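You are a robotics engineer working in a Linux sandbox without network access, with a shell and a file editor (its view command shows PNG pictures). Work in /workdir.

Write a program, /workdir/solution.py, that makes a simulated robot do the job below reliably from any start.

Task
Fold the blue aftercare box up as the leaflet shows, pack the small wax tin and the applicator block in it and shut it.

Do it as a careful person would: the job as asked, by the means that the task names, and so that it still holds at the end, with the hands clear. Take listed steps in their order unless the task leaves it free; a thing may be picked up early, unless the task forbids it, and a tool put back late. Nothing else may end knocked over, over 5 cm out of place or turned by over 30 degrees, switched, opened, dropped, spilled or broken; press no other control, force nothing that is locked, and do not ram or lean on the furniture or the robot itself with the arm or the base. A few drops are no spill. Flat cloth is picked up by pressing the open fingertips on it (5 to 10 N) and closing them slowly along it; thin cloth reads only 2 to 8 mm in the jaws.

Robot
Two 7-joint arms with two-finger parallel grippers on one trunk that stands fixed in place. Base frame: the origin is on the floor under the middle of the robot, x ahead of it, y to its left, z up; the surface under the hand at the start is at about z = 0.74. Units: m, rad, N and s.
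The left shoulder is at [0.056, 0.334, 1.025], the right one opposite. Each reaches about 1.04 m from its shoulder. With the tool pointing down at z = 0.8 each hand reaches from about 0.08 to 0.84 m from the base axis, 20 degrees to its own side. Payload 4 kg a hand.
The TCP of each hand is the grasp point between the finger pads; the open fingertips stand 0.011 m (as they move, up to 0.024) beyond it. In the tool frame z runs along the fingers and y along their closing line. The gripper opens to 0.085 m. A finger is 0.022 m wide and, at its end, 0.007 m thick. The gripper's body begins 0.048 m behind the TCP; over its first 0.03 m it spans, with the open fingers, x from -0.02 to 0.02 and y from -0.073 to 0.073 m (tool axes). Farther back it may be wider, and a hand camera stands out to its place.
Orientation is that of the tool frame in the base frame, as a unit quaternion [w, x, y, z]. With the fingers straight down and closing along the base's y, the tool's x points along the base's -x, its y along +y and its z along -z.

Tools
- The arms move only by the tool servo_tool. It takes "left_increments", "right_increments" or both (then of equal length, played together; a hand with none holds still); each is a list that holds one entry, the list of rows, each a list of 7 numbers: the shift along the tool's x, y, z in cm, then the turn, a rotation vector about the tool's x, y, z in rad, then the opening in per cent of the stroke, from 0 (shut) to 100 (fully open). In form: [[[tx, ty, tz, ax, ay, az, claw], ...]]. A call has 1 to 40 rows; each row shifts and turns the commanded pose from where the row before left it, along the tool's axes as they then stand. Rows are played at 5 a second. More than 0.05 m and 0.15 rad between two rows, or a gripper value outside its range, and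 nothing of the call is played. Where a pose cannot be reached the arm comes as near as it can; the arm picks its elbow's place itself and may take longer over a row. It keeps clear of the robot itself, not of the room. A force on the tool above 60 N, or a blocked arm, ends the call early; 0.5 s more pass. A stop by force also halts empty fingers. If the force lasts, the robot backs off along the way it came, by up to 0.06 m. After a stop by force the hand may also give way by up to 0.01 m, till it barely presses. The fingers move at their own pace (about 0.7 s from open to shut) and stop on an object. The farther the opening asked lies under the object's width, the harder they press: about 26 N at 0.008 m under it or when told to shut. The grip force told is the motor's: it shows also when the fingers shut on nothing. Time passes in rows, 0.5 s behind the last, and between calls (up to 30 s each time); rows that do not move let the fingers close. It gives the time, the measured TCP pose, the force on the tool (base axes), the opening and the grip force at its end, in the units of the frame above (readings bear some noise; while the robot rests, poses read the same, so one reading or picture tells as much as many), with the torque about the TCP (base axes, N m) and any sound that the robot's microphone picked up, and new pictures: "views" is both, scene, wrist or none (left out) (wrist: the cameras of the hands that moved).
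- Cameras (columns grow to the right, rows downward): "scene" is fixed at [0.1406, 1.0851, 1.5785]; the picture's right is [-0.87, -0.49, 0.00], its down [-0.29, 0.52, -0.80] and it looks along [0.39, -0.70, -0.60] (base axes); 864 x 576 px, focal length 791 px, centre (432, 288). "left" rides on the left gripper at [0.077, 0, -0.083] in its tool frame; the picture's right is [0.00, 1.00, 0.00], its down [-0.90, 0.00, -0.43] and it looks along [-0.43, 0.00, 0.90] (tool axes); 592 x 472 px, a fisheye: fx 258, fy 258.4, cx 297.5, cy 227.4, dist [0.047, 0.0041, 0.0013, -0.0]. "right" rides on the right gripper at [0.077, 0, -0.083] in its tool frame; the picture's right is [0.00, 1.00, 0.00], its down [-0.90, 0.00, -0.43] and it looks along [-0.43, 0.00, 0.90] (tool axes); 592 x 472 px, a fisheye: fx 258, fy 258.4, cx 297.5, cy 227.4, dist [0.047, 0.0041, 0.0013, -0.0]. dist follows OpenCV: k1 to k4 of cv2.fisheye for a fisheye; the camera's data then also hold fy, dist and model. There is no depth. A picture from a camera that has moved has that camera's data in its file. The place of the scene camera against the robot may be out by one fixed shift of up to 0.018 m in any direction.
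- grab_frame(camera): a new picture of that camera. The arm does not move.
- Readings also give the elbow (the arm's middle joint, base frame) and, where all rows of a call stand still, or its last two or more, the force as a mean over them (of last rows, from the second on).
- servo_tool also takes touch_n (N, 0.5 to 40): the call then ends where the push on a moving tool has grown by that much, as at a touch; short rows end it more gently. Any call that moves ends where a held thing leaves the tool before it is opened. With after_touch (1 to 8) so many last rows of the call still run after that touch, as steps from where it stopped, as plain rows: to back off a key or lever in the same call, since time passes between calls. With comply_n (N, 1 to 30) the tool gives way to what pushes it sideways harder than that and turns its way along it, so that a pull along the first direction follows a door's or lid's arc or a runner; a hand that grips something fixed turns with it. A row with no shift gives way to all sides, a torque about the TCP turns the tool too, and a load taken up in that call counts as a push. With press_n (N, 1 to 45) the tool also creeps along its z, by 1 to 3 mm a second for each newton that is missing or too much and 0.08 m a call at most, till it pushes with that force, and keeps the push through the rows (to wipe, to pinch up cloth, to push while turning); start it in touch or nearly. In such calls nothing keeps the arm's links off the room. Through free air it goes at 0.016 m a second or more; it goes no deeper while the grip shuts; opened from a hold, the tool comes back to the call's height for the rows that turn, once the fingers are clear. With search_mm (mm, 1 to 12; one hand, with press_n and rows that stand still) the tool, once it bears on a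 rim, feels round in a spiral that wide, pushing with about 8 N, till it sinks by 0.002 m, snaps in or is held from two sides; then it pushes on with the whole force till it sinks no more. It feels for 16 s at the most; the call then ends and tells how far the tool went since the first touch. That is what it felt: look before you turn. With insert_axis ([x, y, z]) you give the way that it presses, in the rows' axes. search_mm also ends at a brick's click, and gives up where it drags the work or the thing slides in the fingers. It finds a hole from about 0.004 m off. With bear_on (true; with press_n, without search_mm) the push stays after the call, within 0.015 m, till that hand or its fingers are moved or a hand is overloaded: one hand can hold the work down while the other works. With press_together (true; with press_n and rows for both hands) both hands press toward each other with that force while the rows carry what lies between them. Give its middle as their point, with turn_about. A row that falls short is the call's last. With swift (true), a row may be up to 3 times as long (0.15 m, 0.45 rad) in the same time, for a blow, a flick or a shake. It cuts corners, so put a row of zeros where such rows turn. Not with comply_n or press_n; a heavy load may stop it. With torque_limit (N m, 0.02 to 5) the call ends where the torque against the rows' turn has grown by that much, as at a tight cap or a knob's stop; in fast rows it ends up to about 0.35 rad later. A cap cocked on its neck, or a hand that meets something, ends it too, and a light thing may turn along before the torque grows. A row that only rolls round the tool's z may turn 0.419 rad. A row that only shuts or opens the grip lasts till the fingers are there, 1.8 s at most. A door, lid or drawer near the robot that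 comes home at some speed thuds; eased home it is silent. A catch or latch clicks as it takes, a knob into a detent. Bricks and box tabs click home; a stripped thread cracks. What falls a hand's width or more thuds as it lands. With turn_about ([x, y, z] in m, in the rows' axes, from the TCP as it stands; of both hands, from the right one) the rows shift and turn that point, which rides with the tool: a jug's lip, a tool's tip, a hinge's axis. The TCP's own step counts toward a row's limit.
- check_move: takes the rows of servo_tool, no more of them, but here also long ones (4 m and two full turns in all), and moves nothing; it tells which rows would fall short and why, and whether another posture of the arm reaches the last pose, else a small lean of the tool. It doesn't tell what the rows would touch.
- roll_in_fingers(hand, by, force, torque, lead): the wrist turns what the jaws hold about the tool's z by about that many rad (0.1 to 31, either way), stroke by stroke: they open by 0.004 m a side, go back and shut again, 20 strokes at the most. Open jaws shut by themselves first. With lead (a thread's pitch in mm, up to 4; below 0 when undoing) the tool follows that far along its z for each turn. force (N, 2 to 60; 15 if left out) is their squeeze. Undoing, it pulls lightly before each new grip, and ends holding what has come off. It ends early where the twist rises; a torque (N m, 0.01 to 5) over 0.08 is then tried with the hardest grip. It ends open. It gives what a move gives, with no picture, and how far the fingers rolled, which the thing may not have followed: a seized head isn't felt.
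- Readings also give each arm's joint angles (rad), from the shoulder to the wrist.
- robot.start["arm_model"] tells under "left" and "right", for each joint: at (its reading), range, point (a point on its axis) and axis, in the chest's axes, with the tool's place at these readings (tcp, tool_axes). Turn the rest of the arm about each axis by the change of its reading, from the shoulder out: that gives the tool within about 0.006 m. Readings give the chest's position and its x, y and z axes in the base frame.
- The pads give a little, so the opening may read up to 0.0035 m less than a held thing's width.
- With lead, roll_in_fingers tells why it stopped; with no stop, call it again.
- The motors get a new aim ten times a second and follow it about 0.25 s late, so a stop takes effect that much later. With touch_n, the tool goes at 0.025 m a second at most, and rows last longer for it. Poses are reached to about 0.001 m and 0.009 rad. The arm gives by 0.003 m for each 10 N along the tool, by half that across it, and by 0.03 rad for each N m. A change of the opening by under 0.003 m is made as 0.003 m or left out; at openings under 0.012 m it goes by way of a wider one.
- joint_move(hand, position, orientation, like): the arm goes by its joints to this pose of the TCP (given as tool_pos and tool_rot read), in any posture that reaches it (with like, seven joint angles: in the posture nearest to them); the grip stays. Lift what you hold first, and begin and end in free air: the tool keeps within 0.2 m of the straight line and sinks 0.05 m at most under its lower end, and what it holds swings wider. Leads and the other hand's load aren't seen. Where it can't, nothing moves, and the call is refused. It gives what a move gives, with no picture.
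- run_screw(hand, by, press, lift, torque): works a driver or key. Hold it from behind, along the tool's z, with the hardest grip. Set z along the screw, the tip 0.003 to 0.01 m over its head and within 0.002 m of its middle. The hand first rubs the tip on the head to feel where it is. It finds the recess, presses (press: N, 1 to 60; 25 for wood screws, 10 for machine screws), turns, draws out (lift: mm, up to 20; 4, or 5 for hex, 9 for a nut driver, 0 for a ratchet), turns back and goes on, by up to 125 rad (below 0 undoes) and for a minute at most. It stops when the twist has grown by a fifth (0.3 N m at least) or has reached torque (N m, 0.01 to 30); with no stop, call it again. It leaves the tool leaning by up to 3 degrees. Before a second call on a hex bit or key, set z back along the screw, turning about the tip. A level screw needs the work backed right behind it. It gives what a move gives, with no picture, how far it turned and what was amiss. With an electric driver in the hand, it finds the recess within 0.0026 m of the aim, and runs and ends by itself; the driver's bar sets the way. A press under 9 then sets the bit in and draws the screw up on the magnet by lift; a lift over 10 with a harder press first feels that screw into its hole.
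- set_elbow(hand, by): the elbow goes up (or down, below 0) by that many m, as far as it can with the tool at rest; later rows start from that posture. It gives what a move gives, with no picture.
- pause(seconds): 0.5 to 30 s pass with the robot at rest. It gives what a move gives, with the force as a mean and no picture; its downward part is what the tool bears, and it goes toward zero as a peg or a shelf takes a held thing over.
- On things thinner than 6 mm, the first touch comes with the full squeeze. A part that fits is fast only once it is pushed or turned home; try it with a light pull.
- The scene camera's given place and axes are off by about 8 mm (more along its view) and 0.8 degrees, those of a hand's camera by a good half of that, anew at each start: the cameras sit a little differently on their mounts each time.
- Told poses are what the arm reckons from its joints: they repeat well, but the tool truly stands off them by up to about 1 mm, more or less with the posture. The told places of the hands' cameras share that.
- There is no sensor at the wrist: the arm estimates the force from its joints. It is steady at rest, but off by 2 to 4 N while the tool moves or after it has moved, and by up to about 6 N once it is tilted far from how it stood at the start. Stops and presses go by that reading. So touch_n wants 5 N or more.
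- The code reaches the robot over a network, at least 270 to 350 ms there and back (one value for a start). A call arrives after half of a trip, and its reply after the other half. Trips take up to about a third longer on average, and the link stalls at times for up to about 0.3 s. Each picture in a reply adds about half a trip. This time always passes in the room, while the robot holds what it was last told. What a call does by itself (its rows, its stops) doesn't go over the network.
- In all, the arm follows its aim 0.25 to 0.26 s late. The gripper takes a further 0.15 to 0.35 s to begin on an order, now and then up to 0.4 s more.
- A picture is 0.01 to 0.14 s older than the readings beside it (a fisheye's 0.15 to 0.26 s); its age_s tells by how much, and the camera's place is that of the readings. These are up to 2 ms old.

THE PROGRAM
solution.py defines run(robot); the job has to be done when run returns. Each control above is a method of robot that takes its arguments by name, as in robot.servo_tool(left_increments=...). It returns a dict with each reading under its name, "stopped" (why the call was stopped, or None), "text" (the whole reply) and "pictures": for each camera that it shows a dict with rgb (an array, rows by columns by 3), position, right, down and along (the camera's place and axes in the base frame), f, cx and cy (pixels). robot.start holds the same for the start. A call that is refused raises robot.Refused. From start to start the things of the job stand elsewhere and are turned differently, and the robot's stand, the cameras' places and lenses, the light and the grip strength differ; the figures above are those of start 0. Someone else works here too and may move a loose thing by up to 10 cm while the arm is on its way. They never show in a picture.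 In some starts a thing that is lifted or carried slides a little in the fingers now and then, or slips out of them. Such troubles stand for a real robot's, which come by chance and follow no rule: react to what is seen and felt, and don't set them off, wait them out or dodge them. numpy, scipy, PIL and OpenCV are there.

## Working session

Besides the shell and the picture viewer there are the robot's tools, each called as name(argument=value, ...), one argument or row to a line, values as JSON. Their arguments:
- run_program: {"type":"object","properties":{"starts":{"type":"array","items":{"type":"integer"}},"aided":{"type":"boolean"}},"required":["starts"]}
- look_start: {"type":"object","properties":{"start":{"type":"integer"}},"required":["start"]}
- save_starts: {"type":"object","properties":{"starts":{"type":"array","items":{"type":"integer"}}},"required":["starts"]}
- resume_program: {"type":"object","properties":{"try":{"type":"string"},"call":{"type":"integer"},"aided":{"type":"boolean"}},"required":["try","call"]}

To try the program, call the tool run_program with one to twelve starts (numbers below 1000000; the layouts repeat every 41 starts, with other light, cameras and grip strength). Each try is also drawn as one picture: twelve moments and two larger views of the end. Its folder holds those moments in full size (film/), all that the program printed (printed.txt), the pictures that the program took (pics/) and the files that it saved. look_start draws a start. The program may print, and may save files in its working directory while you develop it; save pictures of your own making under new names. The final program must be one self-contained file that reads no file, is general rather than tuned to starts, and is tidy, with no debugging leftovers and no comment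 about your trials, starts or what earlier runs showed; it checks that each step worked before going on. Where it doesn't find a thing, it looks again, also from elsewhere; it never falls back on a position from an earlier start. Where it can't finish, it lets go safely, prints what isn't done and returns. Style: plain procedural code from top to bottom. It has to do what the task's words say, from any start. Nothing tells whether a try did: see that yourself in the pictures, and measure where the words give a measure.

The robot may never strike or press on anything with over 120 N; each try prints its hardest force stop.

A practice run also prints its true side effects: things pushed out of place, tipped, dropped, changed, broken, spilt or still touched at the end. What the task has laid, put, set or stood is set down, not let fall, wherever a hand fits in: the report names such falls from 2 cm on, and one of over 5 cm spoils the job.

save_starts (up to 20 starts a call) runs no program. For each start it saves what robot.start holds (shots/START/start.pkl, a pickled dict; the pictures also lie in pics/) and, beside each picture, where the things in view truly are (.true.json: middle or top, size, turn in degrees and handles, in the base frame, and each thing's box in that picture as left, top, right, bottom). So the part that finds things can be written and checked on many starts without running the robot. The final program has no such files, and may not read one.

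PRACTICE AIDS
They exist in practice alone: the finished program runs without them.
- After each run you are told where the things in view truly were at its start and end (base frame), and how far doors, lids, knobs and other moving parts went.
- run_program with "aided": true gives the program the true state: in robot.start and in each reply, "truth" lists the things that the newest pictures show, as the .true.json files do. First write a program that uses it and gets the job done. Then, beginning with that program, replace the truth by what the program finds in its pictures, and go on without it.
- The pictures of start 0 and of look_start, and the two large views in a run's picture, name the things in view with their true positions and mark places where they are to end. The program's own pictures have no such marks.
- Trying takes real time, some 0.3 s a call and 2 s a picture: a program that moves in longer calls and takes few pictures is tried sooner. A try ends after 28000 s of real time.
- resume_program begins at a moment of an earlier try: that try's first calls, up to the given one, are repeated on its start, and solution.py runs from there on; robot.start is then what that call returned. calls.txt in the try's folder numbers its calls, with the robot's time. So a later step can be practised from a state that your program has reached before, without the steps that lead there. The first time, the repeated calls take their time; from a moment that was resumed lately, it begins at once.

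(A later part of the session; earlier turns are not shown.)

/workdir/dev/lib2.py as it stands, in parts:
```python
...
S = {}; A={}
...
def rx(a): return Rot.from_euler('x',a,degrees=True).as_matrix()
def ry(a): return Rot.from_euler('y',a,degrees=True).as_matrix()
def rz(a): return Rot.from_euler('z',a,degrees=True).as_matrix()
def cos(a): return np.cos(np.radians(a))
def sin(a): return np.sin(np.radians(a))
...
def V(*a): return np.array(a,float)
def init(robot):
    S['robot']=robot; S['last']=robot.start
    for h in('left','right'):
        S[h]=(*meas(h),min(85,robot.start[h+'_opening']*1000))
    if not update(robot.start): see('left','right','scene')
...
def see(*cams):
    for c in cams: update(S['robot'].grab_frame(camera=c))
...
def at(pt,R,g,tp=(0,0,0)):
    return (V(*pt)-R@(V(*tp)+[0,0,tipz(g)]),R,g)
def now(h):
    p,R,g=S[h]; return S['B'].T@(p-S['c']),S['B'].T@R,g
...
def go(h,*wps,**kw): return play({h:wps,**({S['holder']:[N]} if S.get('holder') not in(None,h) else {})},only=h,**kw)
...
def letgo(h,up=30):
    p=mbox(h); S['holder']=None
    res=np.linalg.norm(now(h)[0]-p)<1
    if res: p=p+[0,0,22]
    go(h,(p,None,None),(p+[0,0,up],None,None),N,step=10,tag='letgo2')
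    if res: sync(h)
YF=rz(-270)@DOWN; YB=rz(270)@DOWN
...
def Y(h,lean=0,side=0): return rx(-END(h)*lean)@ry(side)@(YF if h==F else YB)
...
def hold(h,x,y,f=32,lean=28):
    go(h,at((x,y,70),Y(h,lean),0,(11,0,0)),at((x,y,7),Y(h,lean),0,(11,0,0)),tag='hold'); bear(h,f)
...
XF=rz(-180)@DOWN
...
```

resume_program(
  try="052_start26",
  call=92,
  aided=true,
)

```text
start 26: the program ran to its end; ended at 446 s after 16 calls; force stops 0; side effects: care box is still touched; picture: runs/053_start26/film.png
truly, at the start (base frame, m): blue aftercare box middle [0.497, 0.126, 0.741], turned -11.0 degrees; small wax tin middle [0.715, 0.011, 0.749], turned -25.0 degrees; blue aftercare box inside top [0.497, 0.128, 0.743], turned -11.0 degrees; applicator block middle [0.743, -0.105, 0.749], turned 74.0 degrees; blue aftercare box left lid wing middle [0.447, 0.352, 0.741], turned to 0.0 degrees (shut 90.0, open 0.0); blue aftercare box left back ear middle [0.417, 0.25, 0.741], turned to 0.0 degrees (shut 90.0, open 0.0); blue aftercare box lid middle [0.537, 0.331, 0.741], turned to 0.0 degrees (shut 90.0, open 0.0); blue aftercare box back wall middle [0.517, 0.231, 0.741], turned to -0.0 degrees (shut 90.0, open 0.0); blue aftercare box inner wall middle [0.465, -0.036, 0.741], turned to 0.0 degrees (shut 90.0, open 0.0); blue aftercare box lid flap middle [0.555, 0.427, 0.741], turned to 0.0 degrees (shut 90.0, open 0.0); blue aftercare box wall top middle [0.471, -0.008, 0.741], turned to -0.0 degrees (shut 90.0, open 0.0); blue aftercare box left side middle [0.396, 0.146, 0.741], turned to -0.0 degrees (shut 90.0, open 0.0); blue aftercare box right lid wing middle [0.627, 0.317, 0.741], turned to 0.0 degrees (shut 90.0, open 0.0); blue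 aftercare box right back ear middle [0.617, 0.211, 0.741], turned to 0.0 degrees (shut 90.0, open 0.0); blue aftercare box front wall middle [0.476, 0.021, 0.741], turned to -0.0 degrees (shut 90.0, open 0.0); blue aftercare box left front ear middle [0.376, 0.04, 0.741], turned to -0.0 degrees (shut 90.0, open 0.0)
truly, at the end (base frame, m): blue aftercare box middle [0.497, 0.124, 0.741], turned -10.0 degrees; small wax tin middle [0.715, 0.011, 0.749], turned -25.0 degrees; blue aftercare box inside top [0.498, 0.125, 0.743], turned -10.0 degrees; applicator block middle [0.743, -0.105, 0.749], turned 74.0 degrees; blue aftercare box inner wall middle [0.484, 0.05, 0.767], turned to 86.5 degrees (shut 90.0, open 0.0); blue aftercare box front wall middle [0.483, 0.043, 0.767], turned to 89.5 degrees (shut 90.0, open 0.0); blue aftercare box wall top middle [0.484, 0.046, 0.792], turned to 92.7 degrees (shut 90.0, open 0.0); blue aftercare box right front ear middle [0.531, 0.038, 0.767], turned to 89.6 degrees (shut 90.0, open 0.0); blue aftercare box left side middle [0.422, 0.137, 0.767], turned to 89.6 degrees (shut 90.0, open 0.0); blue aftercare box right side middle [0.573, 0.11, 0.767], turned to 89.5 degrees (shut 90.0, open 0.0); blue aftercare box left back ear middle [0.464, 0.212, 0.767], turned to 84.5 degrees (shut 90.0, open 0.0); blue aftercare box right back ear middle [0.559, 0.196, 0.767], turned to 83.3 degrees (shut 90.0, open 0.0); blue aftercare box back wall middle [0.516, 0.229, 0.745], turned to 7.2 degrees (shut 90.0, open 0.0); blue aftercare box lid flap middle [0.546, 0.4, 0.839], turned to 0.4 degrees (shut 90.0, open 0.0); blue aftercare box lid middle [0.532, 0.318, 0.788], turned to 24.4 degrees (shut 90.0, open 0.0); blue aftercare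 box right lid wing middle [0.615, 0.299, 0.802], turned to 48.2 degrees (shut 90.0, open 0.0)
truly, parts that move: blue aftercare box left lid wing turns from 90 (shut) to 0 (open) degrees: 0 at the start, -0.1 to 94.4 on the way, 48.2 at the end; blue aftercare box left back ear turns from 90 (shut) to 0 (open) degrees: 0 at the start, 0 to 85.7 on the way, 84.5 at the end; blue aftercare box lid turns from 90 (shut) to 0 (open) degrees: 0 at the start, 0 to 60.8 on the way, 24.4 at the end; blue aftercare box back wall turns from 90 (shut) to 0 (open) degrees: -0 at the start, -0 to 81.5 on the way, 7.2 at the end; blue aftercare box inner wall turns from 90 (shut) to 0 (open) degrees: 0 at the start, 0 to 86.5 on the way, 86.5 at the end; blue aftercare box lid flap turns from 90 (shut) to 0 (open) degrees: 0 at the start, -2.3 to 6.7 on the way, 0.4 at the end; blue aftercare box wall top turns from 90 (shut) to 0 (open) degrees: -0 at the start, -0 to 92.8 on the way, 92.7 at the end; blue aftercare box left side turns from 90 (shut) to 0 (open) degrees: -0 at the start, -0 to 89.7 on the way, 89.6 at the end
      bw=32.9 fw=89.5 iw=86.5 lbe=84.8 lf=-0.2 lid=16.6 ls=89.6 rbe=84.6 rlw=48.3 rs=89.4 wt=92.7 box=[0.494, 0.124, 0.741] -10.0 t0
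[sweep] 394s l [ 61.6 217.6 148.7] e[1.6 1.4 0.7] 0.5d F[3. 1. 1.] o16.8 oF[-3.  2. 24.] 
      bw=37.9 lbe=85.5 lid=23.6 rbe=85.4 box=[0.489, 0.126, 0.741] -6.0 t0
[pinch] 397s l [ 60.8 219.7 146.8] e[0.8 1.1 0.2] 0.1d F[3. 1. 0.] o12.8 oF[-4.  2. 24.] 
      bw=35.2 lbe=85.2 lid=25.1 rbe=85.0 box=[0.484, 0.126, 0.741] -2.0 t0
[pinch] 400s l [ 61.2 221.3 145.8] e[1.2 1.3 0.2] 0.5d F[3. 2. 1.] o9.6 oF[-5.  2. 25.] 
      bw=33.4 lbe=84.9 lid=26.3 rbe=84.7 box=[0.48, 0.126, 0.741] 2.0 t0
      bw=32.8 lid=19.7 box=[0.476, 0.126, 0.741] 6.0 t0
[grip] 408s l [-99.1 204.4 134. ] e[-1.1 -0.5  0.2] 0.3d F[-3.  1. -0.] o2.8 oF[-5.  3. 25.] 
      lfe=89.6 rfe=89.6 box=[0.476, 0.126, 0.741] 6.0 t0
[roll] 414s l [-69.5 183.7 149.9] e[ 0.3 -0.7  0.3] 0.6d F[-1.  0. -1.] o3.2 oF[-5.  3. 25.] 
      lid=19.9 llw=94.4 box=[0.476, 0.126, 0.741] 6.0 t0
      bw=32.2 llw=48.2 box=[0.476, 0.126, 0.741] 6.0 t0
[sweep] 423s l [-60.8 211.  152. ] e[-0.8 -0.   0.4] 0.2d F[-5.  1.  0.] o16.8 oF[-1.  3. 23.] 
      bw=39.8 lbe=85.7 lid=23.8 rbe=85.6 box=[0.482, 0.127, 0.741] 2.0 t0
[pinch] 426s l [-60.9 213.6 149.9] e[-0.9  0.1 -0.3] 0.4d F[-5.  1. -1.] o12.8 oF[ 1.  3. 22.] 
      bw=36.1 lbe=85.3 lid=25.9 rbe=85.1 box=[0.488, 0.126, 0.741] -2.0 t0
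[pinch] 429s l [-61.2 214.7 149.7] e[-1.2 -0.3  0.4] 0.4d F[-6.  1.  0.] o9.6 oF[ 3.  3. 22.] 
      bw=35.1 lbe=85.1 lid=26.5 box=[0.493, 0.125, 0.741] -6.0 t0
      bw=32.9 lbe=84.8 rbe=84.7 box=[0.498, 0.124, 0.741] -10.0 t0
[grip] 437s l [  1.  223.3 195.3] e[1.  2.5 3.4] 0.4d F[-1.  5.  7.] o0.0 oF[ 3.  2. 22.] 
      bw=-0.0 lbe=84.5 lf=6.7 lid=60.8 rbe=83.3 box=[0.498, 0.124, 0.741] -10.0 t0
[flap] 442s l [ -0.2 241.9 131.2] e[-0.2 -0.5 -0.6] 0.3d F[-0.  1. -1.] o0.0 oF[ 3.  2. 22.] 
      bw=7.2 lf=0.4 lid=24.4 box=[0.498, 0.124, 0.741] -10.0 t0
       box=[0.497, 0.124, 0.741] -10.0 t0
```

```bash
cd /workdir && ls dev && cat dev/lib2.py
```

```text
cam.py
e1.py
e10.py
e10b.py
e11.py
e12.py
e12b.py
e13.py
e14.py
e14b.py
e15.py
e16.py
e17.py
e2.py
e3.py
e4.py
e5.py
e6.py
e7.py
e7b.py
e7c.py
e7d.py
e8.py
e8b.py
e9.py
geo.py
hand.py
lib0.py
lib1.py
lib2.py
m.png
mont.py
sumry.py
top.py
import numpy as np, time, pickle
from scipy.spatial.transform import Rotation as Rot
np.set_printoptions(precision=1, suppress=True, linewidth=200)
S = {}; A={}
F,B='right','left'
def quat_R(q): return Rot.from_quat([q[1],q[2],q[3],q[0]]).as_matrix()
def rx(a): return Rot.from_euler('x',a,degrees=True).as_matrix()
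def ry(a): return Rot.from_euler('y',a,degrees=True).as_matrix()
def rz(a): return Rot.from_euler('z',a,degrees=True).as_matrix()
def cos(a): return np.cos(np.radians(a))
def sin(a): return np.sin(np.radians(a))
DOWN=np.diag([-1.,1,-1]); N=(None,None,None)
def V(*a): return np.array(a,float)
def init(robot):
    S['robot']=robot; S['last']=robot.start
    for h in('left','right'):
        S[h]=(*meas(h),min(85,robot.start[h+'_opening']*1000))
    if not update(robot.start): see('left','right','scene')
def meas(h):
    r=S['last']; return np.array(r[h+'_tool_pos'])*1000,quat_R(r[h+'_tool_rot'])
def update(r):
    T={x['name'].replace('blue aftercare box ',''):x for x in r.get('truth') or []}; S.setdefault('T',{}).update(T)
    old=dict(A); new={(''.join(w[0] for w in n.split()) if n!='lid' else n):t['now'] for n,t in T.items() if 'now' in t}; A.update(new)
    b=T.get('blue aftercare box')
    if b: S['c']=V(b['centre'][0],b['centre'][1],0.74)*1000; S['B']=rz(b['yaw'])
    if T and (old!=A): print('     ',' '.join(f"{k}={v:.1f}" for k,v in sorted(new.items()) if abs(v-old.get(k,0))>0.15),b and f"box={b['centre']} {b['yaw']} t{b['tilt']}")
    return b
def see(*cams):
    for c in cams: update(S['robot'].grab_frame(camera=c))
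def tipz(g):
    s0=0.12; f=lambda s:np.sqrt(1-s*s)
    return 24-13*(f(s0)-f(s0+g/85*0.535))/(f(s0)-f(s0+0.535))
def at(pt,R,g,tp=(0,0,0)):
    return (V(*pt)-R@(V(*tp)+[0,0,tipz(g)]),R,g)
def now(h):
    p,R,g=S[h]; return S['B'].T@(p-S['c']),S['B'].T@R,g
def shifted(h,d,g=None): return (now(h)[0]+V(*d),None,g)
def line(h,wps,step,turn):
    p,R,c=now(h); out=[]
    for w in wps:
        q,Q,d=w
        q=p if q is None else np.array(q); Q=R if Q is None else Q; d=c if d is None else d
        rv=Rot.from_matrix(R.T@Q).as_rotvec()
        n=max(1,int(np.ceil(max(np.linalg.norm(q-p)/step,np.linalg.norm(rv)/turn)-1e-6)))
        for i in range(1,n+1): out.append((S['c']+S['B']@(p+(q-p)*i/n),S['B']@R@Rot.from_rotvec(rv*i/n).as_matrix(),d))
        p,R,c=q,Q,d
    return out
def play(paths,tag='',step=35,turn=0.14,views=None,only=None,**kw):
    paths={h:line(h,v,step,turn) for h,v in paths.items()}
    n=max(len(v) for v in paths.values())
    paths={h:v+[v[-1]]*(n-len(v)) for h,v in paths.items()}
    for i in range(0,n,40):
        a=dict(kw)
        for h,v in paths.items():
            p,R,_=S[h]; rows=[]
            for q,Q,c in v[i:i+40]:
                rows.append([*map(float,R.T@(q-p)/10),*map(float,Rot.from_matrix(R.T@Q).as_rotvec()),float(np.clip(c/0.85,0,100))]); p,R=q,Q
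            a[h+'_increments']=[rows]; S[h]=(p,R,c)
        if views and i+40>=n: a['views']=views
        r=S['last']=S['robot'].servo_tool(**a)
        S.setdefault('log',[]).append({h:(S[h][0],S[h][1],*meas(h),r[h+'_joint angles'],r.get(h+'_mean force') or r[h+'_force'],r[h+'_ft_torque']) for h in('left','right')}); pickle.dump(S['log'],open('log.pkl','wb'))
        extra=[l for l in r['text'].split('\n') if not l.startswith(('time_s','left_','right_','chest','left joints','right joints','stopped in','stops so'))]
        if extra: print('   !!',' | '.join(extra)[:400])
        short=any('short' in l or 'as near' in l for l in extra)
        if r['stopped'] or short: break
    for h in paths:
        p,R=meas(h); o='left' if h=='right' else 'right'
        if only and h!=only: pass
        elif tag not in('pre','hold','bear','letgo','close','rel') or np.linalg.norm(r[h+'_force'])>6 and tag!='bear' or r['stopped']: print(f"[{tag}] {r['time_s']:.0f}s {h[0]} {S['B'].T@(p-S['c'])} e{S['B'].T@(p-S[h][0])} {np.degrees(Rot.from_matrix(R.T@S[h][1]).magnitude()):.1f}d F{np.round(S['B'].T@np.array(r[h+'_force']))} o{r[h+'_opening']*1000:.1f} oF{np.round(S['B'].T@np.array(r[o+'_force']))}",(r['stopped'] or '')[:160])
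        if short or r['stopped']: S[h]=(p,R,S[h][2])
        elif 'press_n' in kw: S[h]=(V(*S[h][0][:2],p[2]),*S[h][1:])
    if short or r['stopped'] and not kw.get('touch_n'): raise SystemExit
    if views: update(r)
    return r
def go(h,*wps,**kw): return play({h:wps,**({S['holder']:[N]} if S.get('holder') not in(None,h) else {})},only=h,**kw)
def force(h): return S['B'].T@np.array(S['last'][h+'_force'])
def mbox(h): return S['B'].T@(meas(h)[0]-S['c'])
def bear(h,f):
    v=meas(h)[0][:2]-V(60,334 if h=='left' else -334); d=np.linalg.norm(v)
    ax=S['B'].T@V(*(-v/d*0.33),-1); f0=force(h)
    k=1/(0.25+1.3e-6*d*d); dz=min(f/k,26/np.linalg.norm(ax)); f=dz*k
    p=now(h)[0]-[0,0,4]
    go(h,(p,None,None),(p+ax*dz*0.8,None,None),N,step=4,tag='bear1')
    e=force(h)-f0; q=now(h)[0]+V(e[0]/1.45,e[1]/1.45,0)+ax*(f-e[2])/k; m=mbox(h)
    q=m+(q-m)*min(1,27/np.linalg.norm(q-m))
    go(h,(q,None,None),N,step=4,tag='bear2'); S['holder']=h
def sync(h): S[h]=(*meas(h),S[h][2])
def letgo(h,up=30):
    p=mbox(h); S['holder']=None
    res=np.linalg.norm(now(h)[0]-p)<1
    if res: p=p+[0,0,22]
    go(h,(p,None,None),(p+[0,0,up],None,None),N,step=10,tag='letgo2')
    if res: sync(h)
YF=rz(-270)@DOWN; YB=rz(270)@DOWN
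# F at YF: tool +x = -y, tool +y = -x.  B at YB: tool +x = +y, tool +y = +x

def END(h): return -1 if h==F else 1
def Y(h,lean=0,side=0): return rx(-END(h)*lean)@ry(side)@(YF if h==F else YB)
def start_pose():
    play({B:[at((-40,160,200),rz(90)@DOWN,50),at((-40,160,200),rz(180)@DOWN,50),at((-60,150,150),Y(B,18),50)],
          F:[at((-40,-220,200),rz(-90)@DOWN,0),at((-40,-220,200),rz(-180)@DOWN,0),at((0,-100,120),Y(F,28),0)]},tag='pre')
def hold(h,x,y,f=32,lean=28):
    go(h,at((x,y,70),Y(h,lean),0,(11,0,0)),at((x,y,7),Y(h,lean),0,(11,0,0)),tag='hold'); bear(h,f)
def side(h,s,dwell=50):
    e=END(h); g=50; R=Y(h,18,6*s); tp=(11,e*s*g/2,0); y=15*e; push=12; z0=0.7
    go(h,at((s*100,e*90,90),R,g,tp),at((s*135,y+e*20,70),R,g,tp),at((s*135,y,15),R,g,tp),tag='pre')
    def arc(a,r): return at((s*(76.5+(51-r)*cos(a)),y,z0+(51-r)*sin(a)),R,g,tp)
    go(h,at((s*132,y,z0),R,g,tp),N,at((s*(127.5-push),y,z0),R,g,tp),N,*[arc(a,push-max(0,a-40)/8) for a in np.arange(4,77,4)],N,step=5,tag='arc')
    go(h,at((s*135,y,52),R,g,tp),at((s*135,e*50,70),R,g,tp),step=10,tag='rel',views='wrist')
    R=Y(h,20,12*s); tp=(11,-e*s*7,0); y=e*50
    def arc(a,r): return at((s*(76.5+r*cos(a)+1.5*sin(a)),y,1.5+r*sin(a)-1.5*cos(a)),R,0,tp)
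    go(h,at((s*133,y,60),R,0,tp),N,at((s*133,y,8),R,0,tp),step=20,tag='close')
    go(h,*[arc(a,37) for a in range(20,161,10)],N,N,step=10,tag='bend')
    for i in range(2): S['robot'].pause(seconds=dwell/2)
    go(h,*[arc(a,37) for a in range(150,69,-10)],at((s*100,e*70,90),R,0,tp),step=15,tag='rel',views='wrist')
def ear(h,s,amax):
    e=END(h); R=Y(h,10); z=16; r=45
    def pt(a,z=z,off=0):
        u=V(-s*sin(a),e*cos(a)); n=V(s*cos(a),e*sin(a))
        c=V(s*76.5,e*78.2)+u*r+n*(off+1.5+8*abs(n[0])+11*abs(n[1]))
        return at((*c,z),R,0)
    a0=A[('l' if s<0 else 'r')+('f' if e<0 else 'b')+'e']-20
    go(h,(V(*now(h)[0][:2],max(now(h)[0][2],95)),None,0),pt(a0,70),pt(a0),step=25,tag='pre')
    go(h,*[pt(a) for a in np.linspace(a0,amax,20)],N,N,step=12,tag='ear',views='wrist')
    go(h,*[pt(a) for a in np.linspace(amax,65,8)],pt(65,70),step=15,tag='rel',views='wrist')

XF=rz(-180)@DOWN
def wait(t):
    while t>0: S['robot'].pause(seconds=max(0.5,min(30,t))); t-=30
def wing(s,amax=175,dwell=20):
    h=B; e=1; g=40; R=Y(h,18,6*s); tp=(11,e*s*g/2,0); y=225; push=13; z0=0.7; L=39.5; x0=72
    go(h,at((s*100,300,90),R,g,tp),at((s*119,y+20,70),R,g,tp),at((s*119,y,15),R,g,tp),tag='pre')
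    lift(h,R,g,tp,V(s*111.5,y),V(-s,0),L,75)
    go(h,at((s*119,y,42),R,g,tp),at((s*119,252,60),R,g,tp),step=10,tag='rel',views='wrist')
    R=Y(h,20,12*s); tp=(11,-e*s*7,0); y=252
    def arc(a,r): return at((s*(x0+r*cos(a)+1.5*sin(a)),y,1.5+r*sin(a)-1.5*cos(a)),R,0,tp)
    go(h,at((s*118,y,50),R,0,tp),N,at((s*118,y,7),R,0,tp),step=20,tag='close')
    go(h,*[arc(a,28 if a<130 else 28+(a-130)/8) for a in np.linspace(20,amax,16)],N,N,step=10,tag='bend',views='wrist')
    wait(dwell)
    go(h,*[arc(a,30) for a in range(160,69,-15)],at((s*100,270,90),R,0,tp),step=15,tag='rel',views='wrist')
def endflap(amax=175,dwell=20):
    h=B; g=40; R=rx(-6)@XF; tp=(0,-g/2,0); z0=0.7; push=13; L=42; y0=285.6
    go(h,at((0,335,90),rx(-6)@rz(225)@DOWN,g),at((0,335,70),R,g,tp),at((0,335,12),R,g,tp),tag='pre')
    def arc(a,r): return at((0,y0+(L-r)*cos(a),z0+(L-r*0.6)*sin(a)),R,g,tp)
    go(h,at((0,332,z0),R,g,tp),N,arc(0,push),N,*[arc(a,push-max(0,a-30)/6) for a in np.arange(5,76,5)],N,step=5,tag='arc',views='wrist')
    go(h,at((0,325,50),R,g,tp),at((0,335,60),R,g,tp),step=10,tag='rel',views='wrist')
    R=rx(-22)@XF; tp=(0,7,0)
    def arc(a,r): return at((0,y0+r*cos(a)+1.5*sin(a),1.5+r*sin(a)-1.5*cos(a)),R,0,tp)
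    go(h,at((0,333,50),R,0,tp),N,at((0,333,8),R,0,tp),step=20,tag='close')
    go(h,*[arc(a,30 if a<130 else 30+(a-130)/8) for a in np.linspace(20,amax,16)],N,N,step=10,tag='bend',views='wrist')
    wait(dwell)
    go(h,*[arc(a,32) for a in range(amax-10,49,-10)],at((0,310,90),R,0,tp),step=15,tag='rel',views='wrist')

def lift(h,R,g,tp,E,n,L,amax,P=12):
    z0=0.6; d=4
    go(h,at((*(E-5*n),z0),R,g,tp),N,step=5,tag='in')
    out=(S['B']@V(*n,0))[0]
    for d in (7,14):
        z0+=out*0.9
        go(h,at((*(E+d*n),z0),R,g,tp),N,step=4,tag='in')
    give=(now(h)[0]-mbox(h))[:2]@n+1.5; H=E+(d-give+L)*n
    def arc(a):
        r=give*(1-max(0,a-30)/80)
        return at((*(H-n*(L-r)*cos(a)+n*3*min(1,a/30)),z0+min(a/3,4)-max(0,a-20)/10+(L-r)*sin(a)),R,g,tp)
    go(h,*[arc(a) for a in np.arange(5,amax+1,5)],N,step=5,tag='arc',views='wrist')
```

```bash
cd /workdir && for f in e6 e7c e13 e14 e15 e17; do echo "#### $f"; cat dev/$f.py; done
```

```text
#### e6
def run(robot):
    init(robot); start_pose()
    hold(F,0,-5,35)
    side(B,-1); side(B,1)
    letgo(F,10); hold(F,0,-40,30,22)
    ear(B,1,160); ear(B,-1,160)
    letgo(F,80); go(F,at((0,-120,90),Y(F,10),0))
    hold(B,0,40,30,22)
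    ear(F,-1,150); ear(F,1,150)
    see('scene','left')
#### e7c
XF=rz(-180)@DOWN
def front_lift():
    g=40; R=rx(6)@XF; tp=(0,g/2,0); z0=0.7; push=12
    def arc(a,r): return at((0,-136-(52-r)*cos(a),z0+(52-r)*sin(a)),R,g,tp)
    go(F,at((0,-193,z0),R,g,tp),N,arc(0,push),N,*[arc(a,push-max(0,a-40)/8) for a in np.arange(4,85,4)],N,step=5,tag='arc',views='wrist')
    def wall(a,g=0): return at((0,-81.5-54.4*cos(a),29+53*sin(a)),R,g)
    go(F,at((0,-139,29),R,g,tp),at((0,-139,29),R,20,(0,10,0)),wall(0),N,N,N,step=8,tag='grip',views='wrist')
    go(F,*[wall(a) for a in range(5,91,5)],N,tag='raise',views='both')
    go(F,wall(60),wall(60,30),N,N,N,at((0,-109,115),R,30),step=15,tag='rel',views='both')
def front_roll():
    g=45; R=rx(12)@XF; tp=(0,-g/2-3,0); r=38
    def arc(a): return at((0,-81.5+r*sin(a)-5*cos(a),52.5+r*cos(a)+1.5*sin(a)),R,g,tp)
    go(F,at((0,-150,120),R,g,tp),at((0,-150,62),R,g,tp),at((0,-125,66),R,g,tp),step=20,tag="pre")
    go(F,*[arc(a) for a in range(0,91,10)],N,step=8,tag='over',views='both')
    tp=(0,g/2,0)
    for z,g in((30,45),(22,30),(15,20),(15,12),(15,6)):
        go(F,at((0,-85,z),rx(12*g/45)@XF,g,(0,g/2,0)),N,N,step=5,tag='down',views='wrist')
    see('scene','left')
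def run(robot):
    init(robot)
    front_roll()
#### e13
def lidpt(bw,lid,u,n,x=0): return V(x,81.7,1.5)+rx(bw)@(V(0,51,0)+rx(lid)@V(0,u,n))
def close_lid(f0):
    letgo(F,70)
    go(F,at((0,-50,80),Y(F,15),0),tag='pre',views='wrist'); hold(F,0,-45,20,15)
    def pose(b,l,g,up=0): return at(lidpt(b,l,85+up*sin(40),18+up*cos(40),-70),rx(b+l)@ry(6)@Y(B,40),g)
    go(B,at((-40,290,130),rx(-10)@rz(225)@DOWN,30),pose(0,0,30,60),pose(0,0,30),pose(0,0,0),N,N,N,tag='grip',views='wrist')
    go(B,*[pose(70*t,0,0) for t in np.linspace(0,1,15)],N,tag='raise',views='wrist')
    go(B,*[pose(a,0,0) for a in range(70,29,-5)],pose(30,0,30),N,N,pose(30,0,30,60),tag='rel',views='wrist')
    letgo(F,70)
    RF=Y(F,42); R=Y(B,35); tp=(-11,0,0)
    go(F,at((0,-100,90),RF,0,tp),at((0,-86,45),RF,0,tp),tag='pre',views='wrist')
    go(B,at((0,290,220),R,0,tp),at((0,285,90),R,0,tp),tag='pre',views='wrist')
    go(B,*[at(lidpt(a,0,153,-1.5)+[0,-9,-13],R,0,tp) for a in range(30,91,5)],N,tag='push',views='wrist')
    def b(a): return at(lidpt(90,a,110,-1.5),Y(B,35-a/4),0,tp)
    def f(a,d,fl): return at(lidpt(90,a,153,0)+rx(90+a+fl)@V(0,d,-1.5),RF,0,tp)
    go(B,*[b(a) for a in range(10,61,5)],N,step=10,tag='push',views='wrist')
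    go(F,at((0,-120,60),RF,0,tp),at((0,-120,110),RF,0,tp),tag='pre',views='wrist')
    go(F,*[f(60,28,x) for x in np.linspace(f0,104,6)],N,step=6,tag='in',views='wrist')
    aa=np.linspace(60,79,8)
    play({B:[b(a) for a in aa],F:[f(a,28-(a-60)*0.8,104-max(0,a-73)*2) for a in aa]},tag='both',views='wrist')
    go(F,at((0,-100,70),RF,0,tp),at((0,-86,45),RF,0,tp),tag='pre',views='wrist')
    for a in(84,90):
        go(B,b(a),N,step=4,tag='push',views='wrist'); see('right')
    go(B,shifted(B,(0,-25,0)),shifted(B,(-3,-25,-18)),N,N,step=5,tag='press',views='both')
    letgo(B,40); see('left','right'); print(A)
def run(robot):
    init(robot); S[F]=(*S[F][:2],0); S[B]=(*S[B][:2],0); letgo(F,20); hold(F,0,205,35,22)
    go(B,at((0,320,110),rx(-10)@rz(225)@DOWN,30),tag='pre',views='wrist')
    wing(-1,170,1)
    close_lid(40)
#### e14
def lidpt(bw,lid,u,n,x=0): return V(x,81.7,1.5)+rx(bw)@(V(0,51,0)+rx(lid)@V(0,u,n))
def straddle(a,back=0):
    q=V(0,84.5+back,40); u=np.arange(40,120,0.2); P=np.array([lidpt(90,a,x,-1.5) for x in u]); p=P[np.argmin(abs(np.linalg.norm(P-q,axis=1)-86))]
    return at(q,rx(-np.degrees(np.arctan2(p[2]-q[2],q[1]-p[1])))@XF,85,(0,-42.5,0))
def run(robot):
    init(robot); S[F]=(*S[F][:2],0); f0=40
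    RF=Y(F,42); tp=(-11,0,0); R=rx(-40)@XF; tb=(0,49,0)
    go(B,at((0,300,240),rx(-35)@rz(225)@DOWN,85),at((0,290,200),R,85,tb),at((0,280,90),R,85,tb),tag='pre',views='wrist')
    go(B,*[at(lidpt(a,0,153,-1.5)+[0,-9,-13 if a>30 else -5],R,85,tb) for a in range(30,91,5)],N,tag='push',views='wrist')
    def f(a,d,fl): return at(lidpt(90,a,153,0)+rx(90+a+fl)@V(0,d,-1.5),RF,0,tp)
    go(B,*[at(lidpt(90,a,130-a*0.5,-1.5),R,85,tb) for a in range(10,61,5)],N,step=10,tag='push',views='wrist')
    go(B,straddle(60,8),straddle(60),N,step=10,tag='straddle',views='wrist')
    go(F,at((0,-120,60),RF,0,tp),at((0,-120,110),RF,0,tp),tag='pre',views='wrist')
    go(F,*[f(60,28,x) for x in np.linspace(f0,104,6)],N,step=6,tag='in',views='wrist')
    aa=np.linspace(60,79,8)
    play({B:[straddle(a) for a in aa],F:[f(a,28-(a-60)*0.8,104-max(0,a-73)*2) for a in aa]},tag='both',views='wrist')
    go(F,at((0,-100,70),RF,0,tp),at((0,-86,45),RF,0,tp),tag='pre',views='wrist')
    for a in(84,92):
        go(B,straddle(a),N,step=4,tag='push',views='wrist'); see('right')
    go(F,at((0,-100,85),RF,0,tp),at((0,-55,70),Y(F,20),0,(11,0,0)),at((-3,-55,38),Y(F,20),0,(11,0,0)),N,N,step=8,tag='press',views='wrist')
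    letgo(F,60); see('right'); go(B,shifted(B,(0,20,50)),N,step=6,tag='off',views='wrist'); see('right'); wait(30); see('left','right'); print(A)
#### e15
def lidpt(bw,lid,u,n,x=0): return V(x,81.7,1.5)+rx(bw)@(V(0,51,0)+rx(lid)@V(0,u,n))
def airwing(s,b,l):
    u=95; L=39.5; g=50
    def R(t): return rx(b+l)@ry(s*t)@rx(-20)@YF
    tp=(-11,-s*g/2,0)
    def pad(a,r,deep,t): return at(lidpt(b,l,u,r*sin(a)-deep*cos(a),s*(72+r*cos(a)+deep*sin(a))),R(t),g,tp)
    go(F,pad(0,L+8,-60,8),pad(0,L+8,4,8),N,tag='pre',views='wrist')
    go(F,pad(0,L-14,4,8),N,step=5,tag='in',views='wrist')
    for a0 in(5,25,45):
        go(F,*[pad(a,L-14+a/8,4,8-a*0.5) for a in range(a0,a0+16,5)],N,step=6,tag='arc',views='wrist')
    go(F,pad(50,L+10,4,0),pad(0,L+10,-50,10),step=15,tag='rel',views='wrist')
    tp=(-11,s*7,0)
    def arc(a,r): return at(lidpt(b,l,u,r*sin(a)-1.5*cos(a),s*(72+r*cos(a)+1.5*sin(a))),R(10),0,tp)
    go(F,at(lidpt(b,l,u,50,s*120),R(10),0,tp),N,N,at(lidpt(b,l,u,-3,s*120),R(10),0,tp),tag='close')
    go(F,*[arc(a,28) for a in range(0,91,10)],N,step=10,tag='bend',views='wrist')
    go(F,*[arc(a,28+max(0,a-130)/8) for a in range(100,176,5)],N,step=10,tag='bend',views='both')
    go(F,*[arc(a,30) for a in range(160,69,-15)],at(lidpt(b,l,u,70,s*95),R(0),0,tp),step=15,tag='rel',views='wrist')
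def run(robot):
    init(robot); S[F]=(*S[F][:2],0); S['holder']=F
    g=40; R=lambda l: rx(-l)@XF; tp=(0,-g/2,0)
    go(B,at((0,300,90),R(45),g,tp),*[at(lidpt(0,a,u,-2),R(45),g,tp) for a,u in((6,215),(6,185),(15,182),(25,175),(35,160),(45,138))],at(lidpt(0,45,138,0),R(45),20,(0,-10,0)),at(lidpt(0,45,138,0),R(45),0),N,N,N,step=15,tag='grip',views='wrist')
    def pose(b,l): return at(lidpt(b,l,138,0),R(90-b-l),0)
    go(B,*[pose(90*t,45*(1-t)) for t in np.linspace(0,1,15)],N,tag='raise',views='both')
    if S['last']['left_opening']<0.001: return
    go(B,*[pose(b,90-b) for b in (85,80,75)],N,tag='raise',views='wrist')
    letgo(F,70)
    go(F,at((0,-60,130),Y(F,40),50),at((0,-10,150),Y(F,70),50),tag='pre',views='both'); S['holder']=B
    airwing(1,75,15); airwing(-1,75,15)
#### e17
def lidpt(bw,lid,u,n,x=0): return V(x,81.7,1.5)+rx(bw)@(V(0,51,0)+rx(lid)@V(0,u,n))
def airwing(s,b,l):
    T=rx(b+l-90)
    def roll(a,u,g,r=26): return at(lidpt(b,l,u,r*sin(a),s*(72+r*cos(a))),T@rz(-s*a)@XF,g)
    go(B,roll(0,215,45),roll(0,108,45),roll(0,108,0),N,N,N,tag='grip',views='wrist')
    go(B,*[roll(a,108,0) for a in range(5,96,5)],N,tag='roll',views='wrist')
    go(B,*[roll(a,108,0) for a in range(85,54,-10)],roll(55,108,20),N,N,roll(55,165,20),tag='rel',views='wrist')
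def pinch(s,b,l):
    def pin(x,u,g): return at(lidpt(b,l,u,-1.5,s*x),rx(b+l-90)@XF,g,(0,-g/2,0))
    go(B,pin(115,165,18),pin(115,127,18),tag='pre')
    go(B,pin(60,127,18),N,step=8,tag='sweep',views='wrist')
    for g in (12.5,9):
        go(B,pin(60,127,g),N,N,N,step=3,tag='pinch',views='wrist')
    go(B,pin(60,127,18),N,N,pin(105,127,18),pin(105,215,18),step=15,tag='rel',views='both')
def run(robot):
    init(robot); S[F]=(*S[F][:2],0); S['holder']=F
    pinch(1,A['bw'],A['lid']); airwing(-1,A['bw'],A['lid']); pinch(-1,A['bw'],A['lid'])
    def flap(b,l,f,g,d=12): return at(lidpt(b,l,153,0)+rx(b+l+f)@V(0,d,0),rx(b+l+f-90)@XF,g)
    b,l=A['bw'],A['lid']
    go(B,flap(b,l,0,45,65),flap(b,l,0,45),flap(b,l,0,0),N,N,N,tag='grip',views='wrist')
    go(B,*[flap(b-5*t,l-25*t,90*t,0) for t in np.linspace(0,1,15)],N,tag='flap',views='both')
    go(B,*[flap(b-5*t,l-25*t,50+40*t,0) for t in np.linspace(1,0,10)],flap(b,l,50,30),N,N,flap(b,l,50,30,55),tag='rel',views='both')
```

```bash
cd /workdir && cat > dev/e18.py <<'EOF'
def lidpt(bw,lid,u,n,x=0): return V(x,81.7,1.5)+rx(bw)@(V(0,51,0)+rx(lid)@V(0,u,n))
def airwing(s,b,l,amax=105):
    T=rx(b+l-90)
    def roll(a,u,g,r=26): return at(lidpt(b,l,u,r*sin(a),s*(72+r*cos(a))),T@rz(-s*a)@XF,g)
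    go(B,roll(0,225,60),roll(0,108,60),roll(0,108,0),N,N,N,tag='grip')
    go(B,*[roll(a,108,0) for a in range(5,amax+1,5)],N,tag='roll',views='wrist')
    go(B,*[roll(a,108,0) for a in range(95,54,-10)],roll(55,108,20),N,N,roll(55,225,20),tag='rel',views='wrist')
def over(s,b,l):
    u=112; tp=(-11,s*7,0)
    def R(t): return rx(b+l)@ry(s*t)@rx(-12)@YF
    def arc(a,r): return at(lidpt(b,l,u,r*sin(a)-1.5*cos(a),s*(72+r*cos(a)+1.5*sin(a))),R(8),0,tp)
    go(F,at(lidpt(b,l,u,65,s*110),R(4),0,tp),at(lidpt(b,l,u,18,s*110),R(8),0,tp),tag='close')
    go(F,*[arc(a,28) for a in range(40,91,10)],N,step=10,tag='bend',views='wrist')
    go(F,*[arc(a,28+max(0,a-130)/8) for a in range(100,181,5)],N,step=10,tag='bend',views='both')
    go(F,*[arc(a,30) for a in range(160,69,-15)],at(lidpt(b,l,u,70,s*95),R(0),0,tp),step=15,tag='rel',views='wrist')
def run(robot):
    init(robot); S[F]=(*S[F][:2],0); S['holder']=F; print(S['c'])
    b,l=33,17
    def pose(b,l,g,u=138): return at(lidpt(b,l,u,0),rx(b+l-90)@XF,g)
    go(B,(now(B)[0]-now(B)[1][:,2]*60,None,None),tag='pre')
    airwing(-1,b,l)
    go(B,pose(b,l,60,225),pose(b,l,60),pose(b,l,0),N,N,N,tag='grip',views='wrist')
    go(B,*[pose(a,l,0) for a in range(38,74,5)],N,tag='raise',views='wrist')
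    letgo(F,70)
    go(F,at((0,-60,130),Y(F,40),0),at((0,-10,160),Y(F,78),0),tag='pre')
    over(1,73,l); over(-1,73,l)
    go(F,at((0,-40,140),Y(F,60),0),tag='pre',views='wrist')
    hold(F,0,-45,20,20)
    def flap(b,l,f,g,d=13): return at(lidpt(b,l,153,0)+rx(b+l+f)@V(0,d,0),rx(b+l+f-90)@XF,g)
    go(B,*[pose(a,l,0) for a in range(68,32,-5)],pose(b,l,14),N,N,flap(b,l,0,14),flap(b,l,0,0),N,N,N,tag='grip',views='wrist')
    go(B,*[flap(b-30*t,l+3*t,105*t,0) for t in np.linspace(0,1,15)],N,tag='flap',views='both')
    go(B,*[flap(b-30*t,l+3*t,55+50*t,0) for t in np.linspace(1,0,10)],flap(b,l,55,30),N,N,flap(b,l,55,30,65),tag='rel',views='both')
    letgo(F,70); see('left','right')
EOF
cat dev/lib2.py dev/e18.py > solution.py
```

```text
(no output)
```

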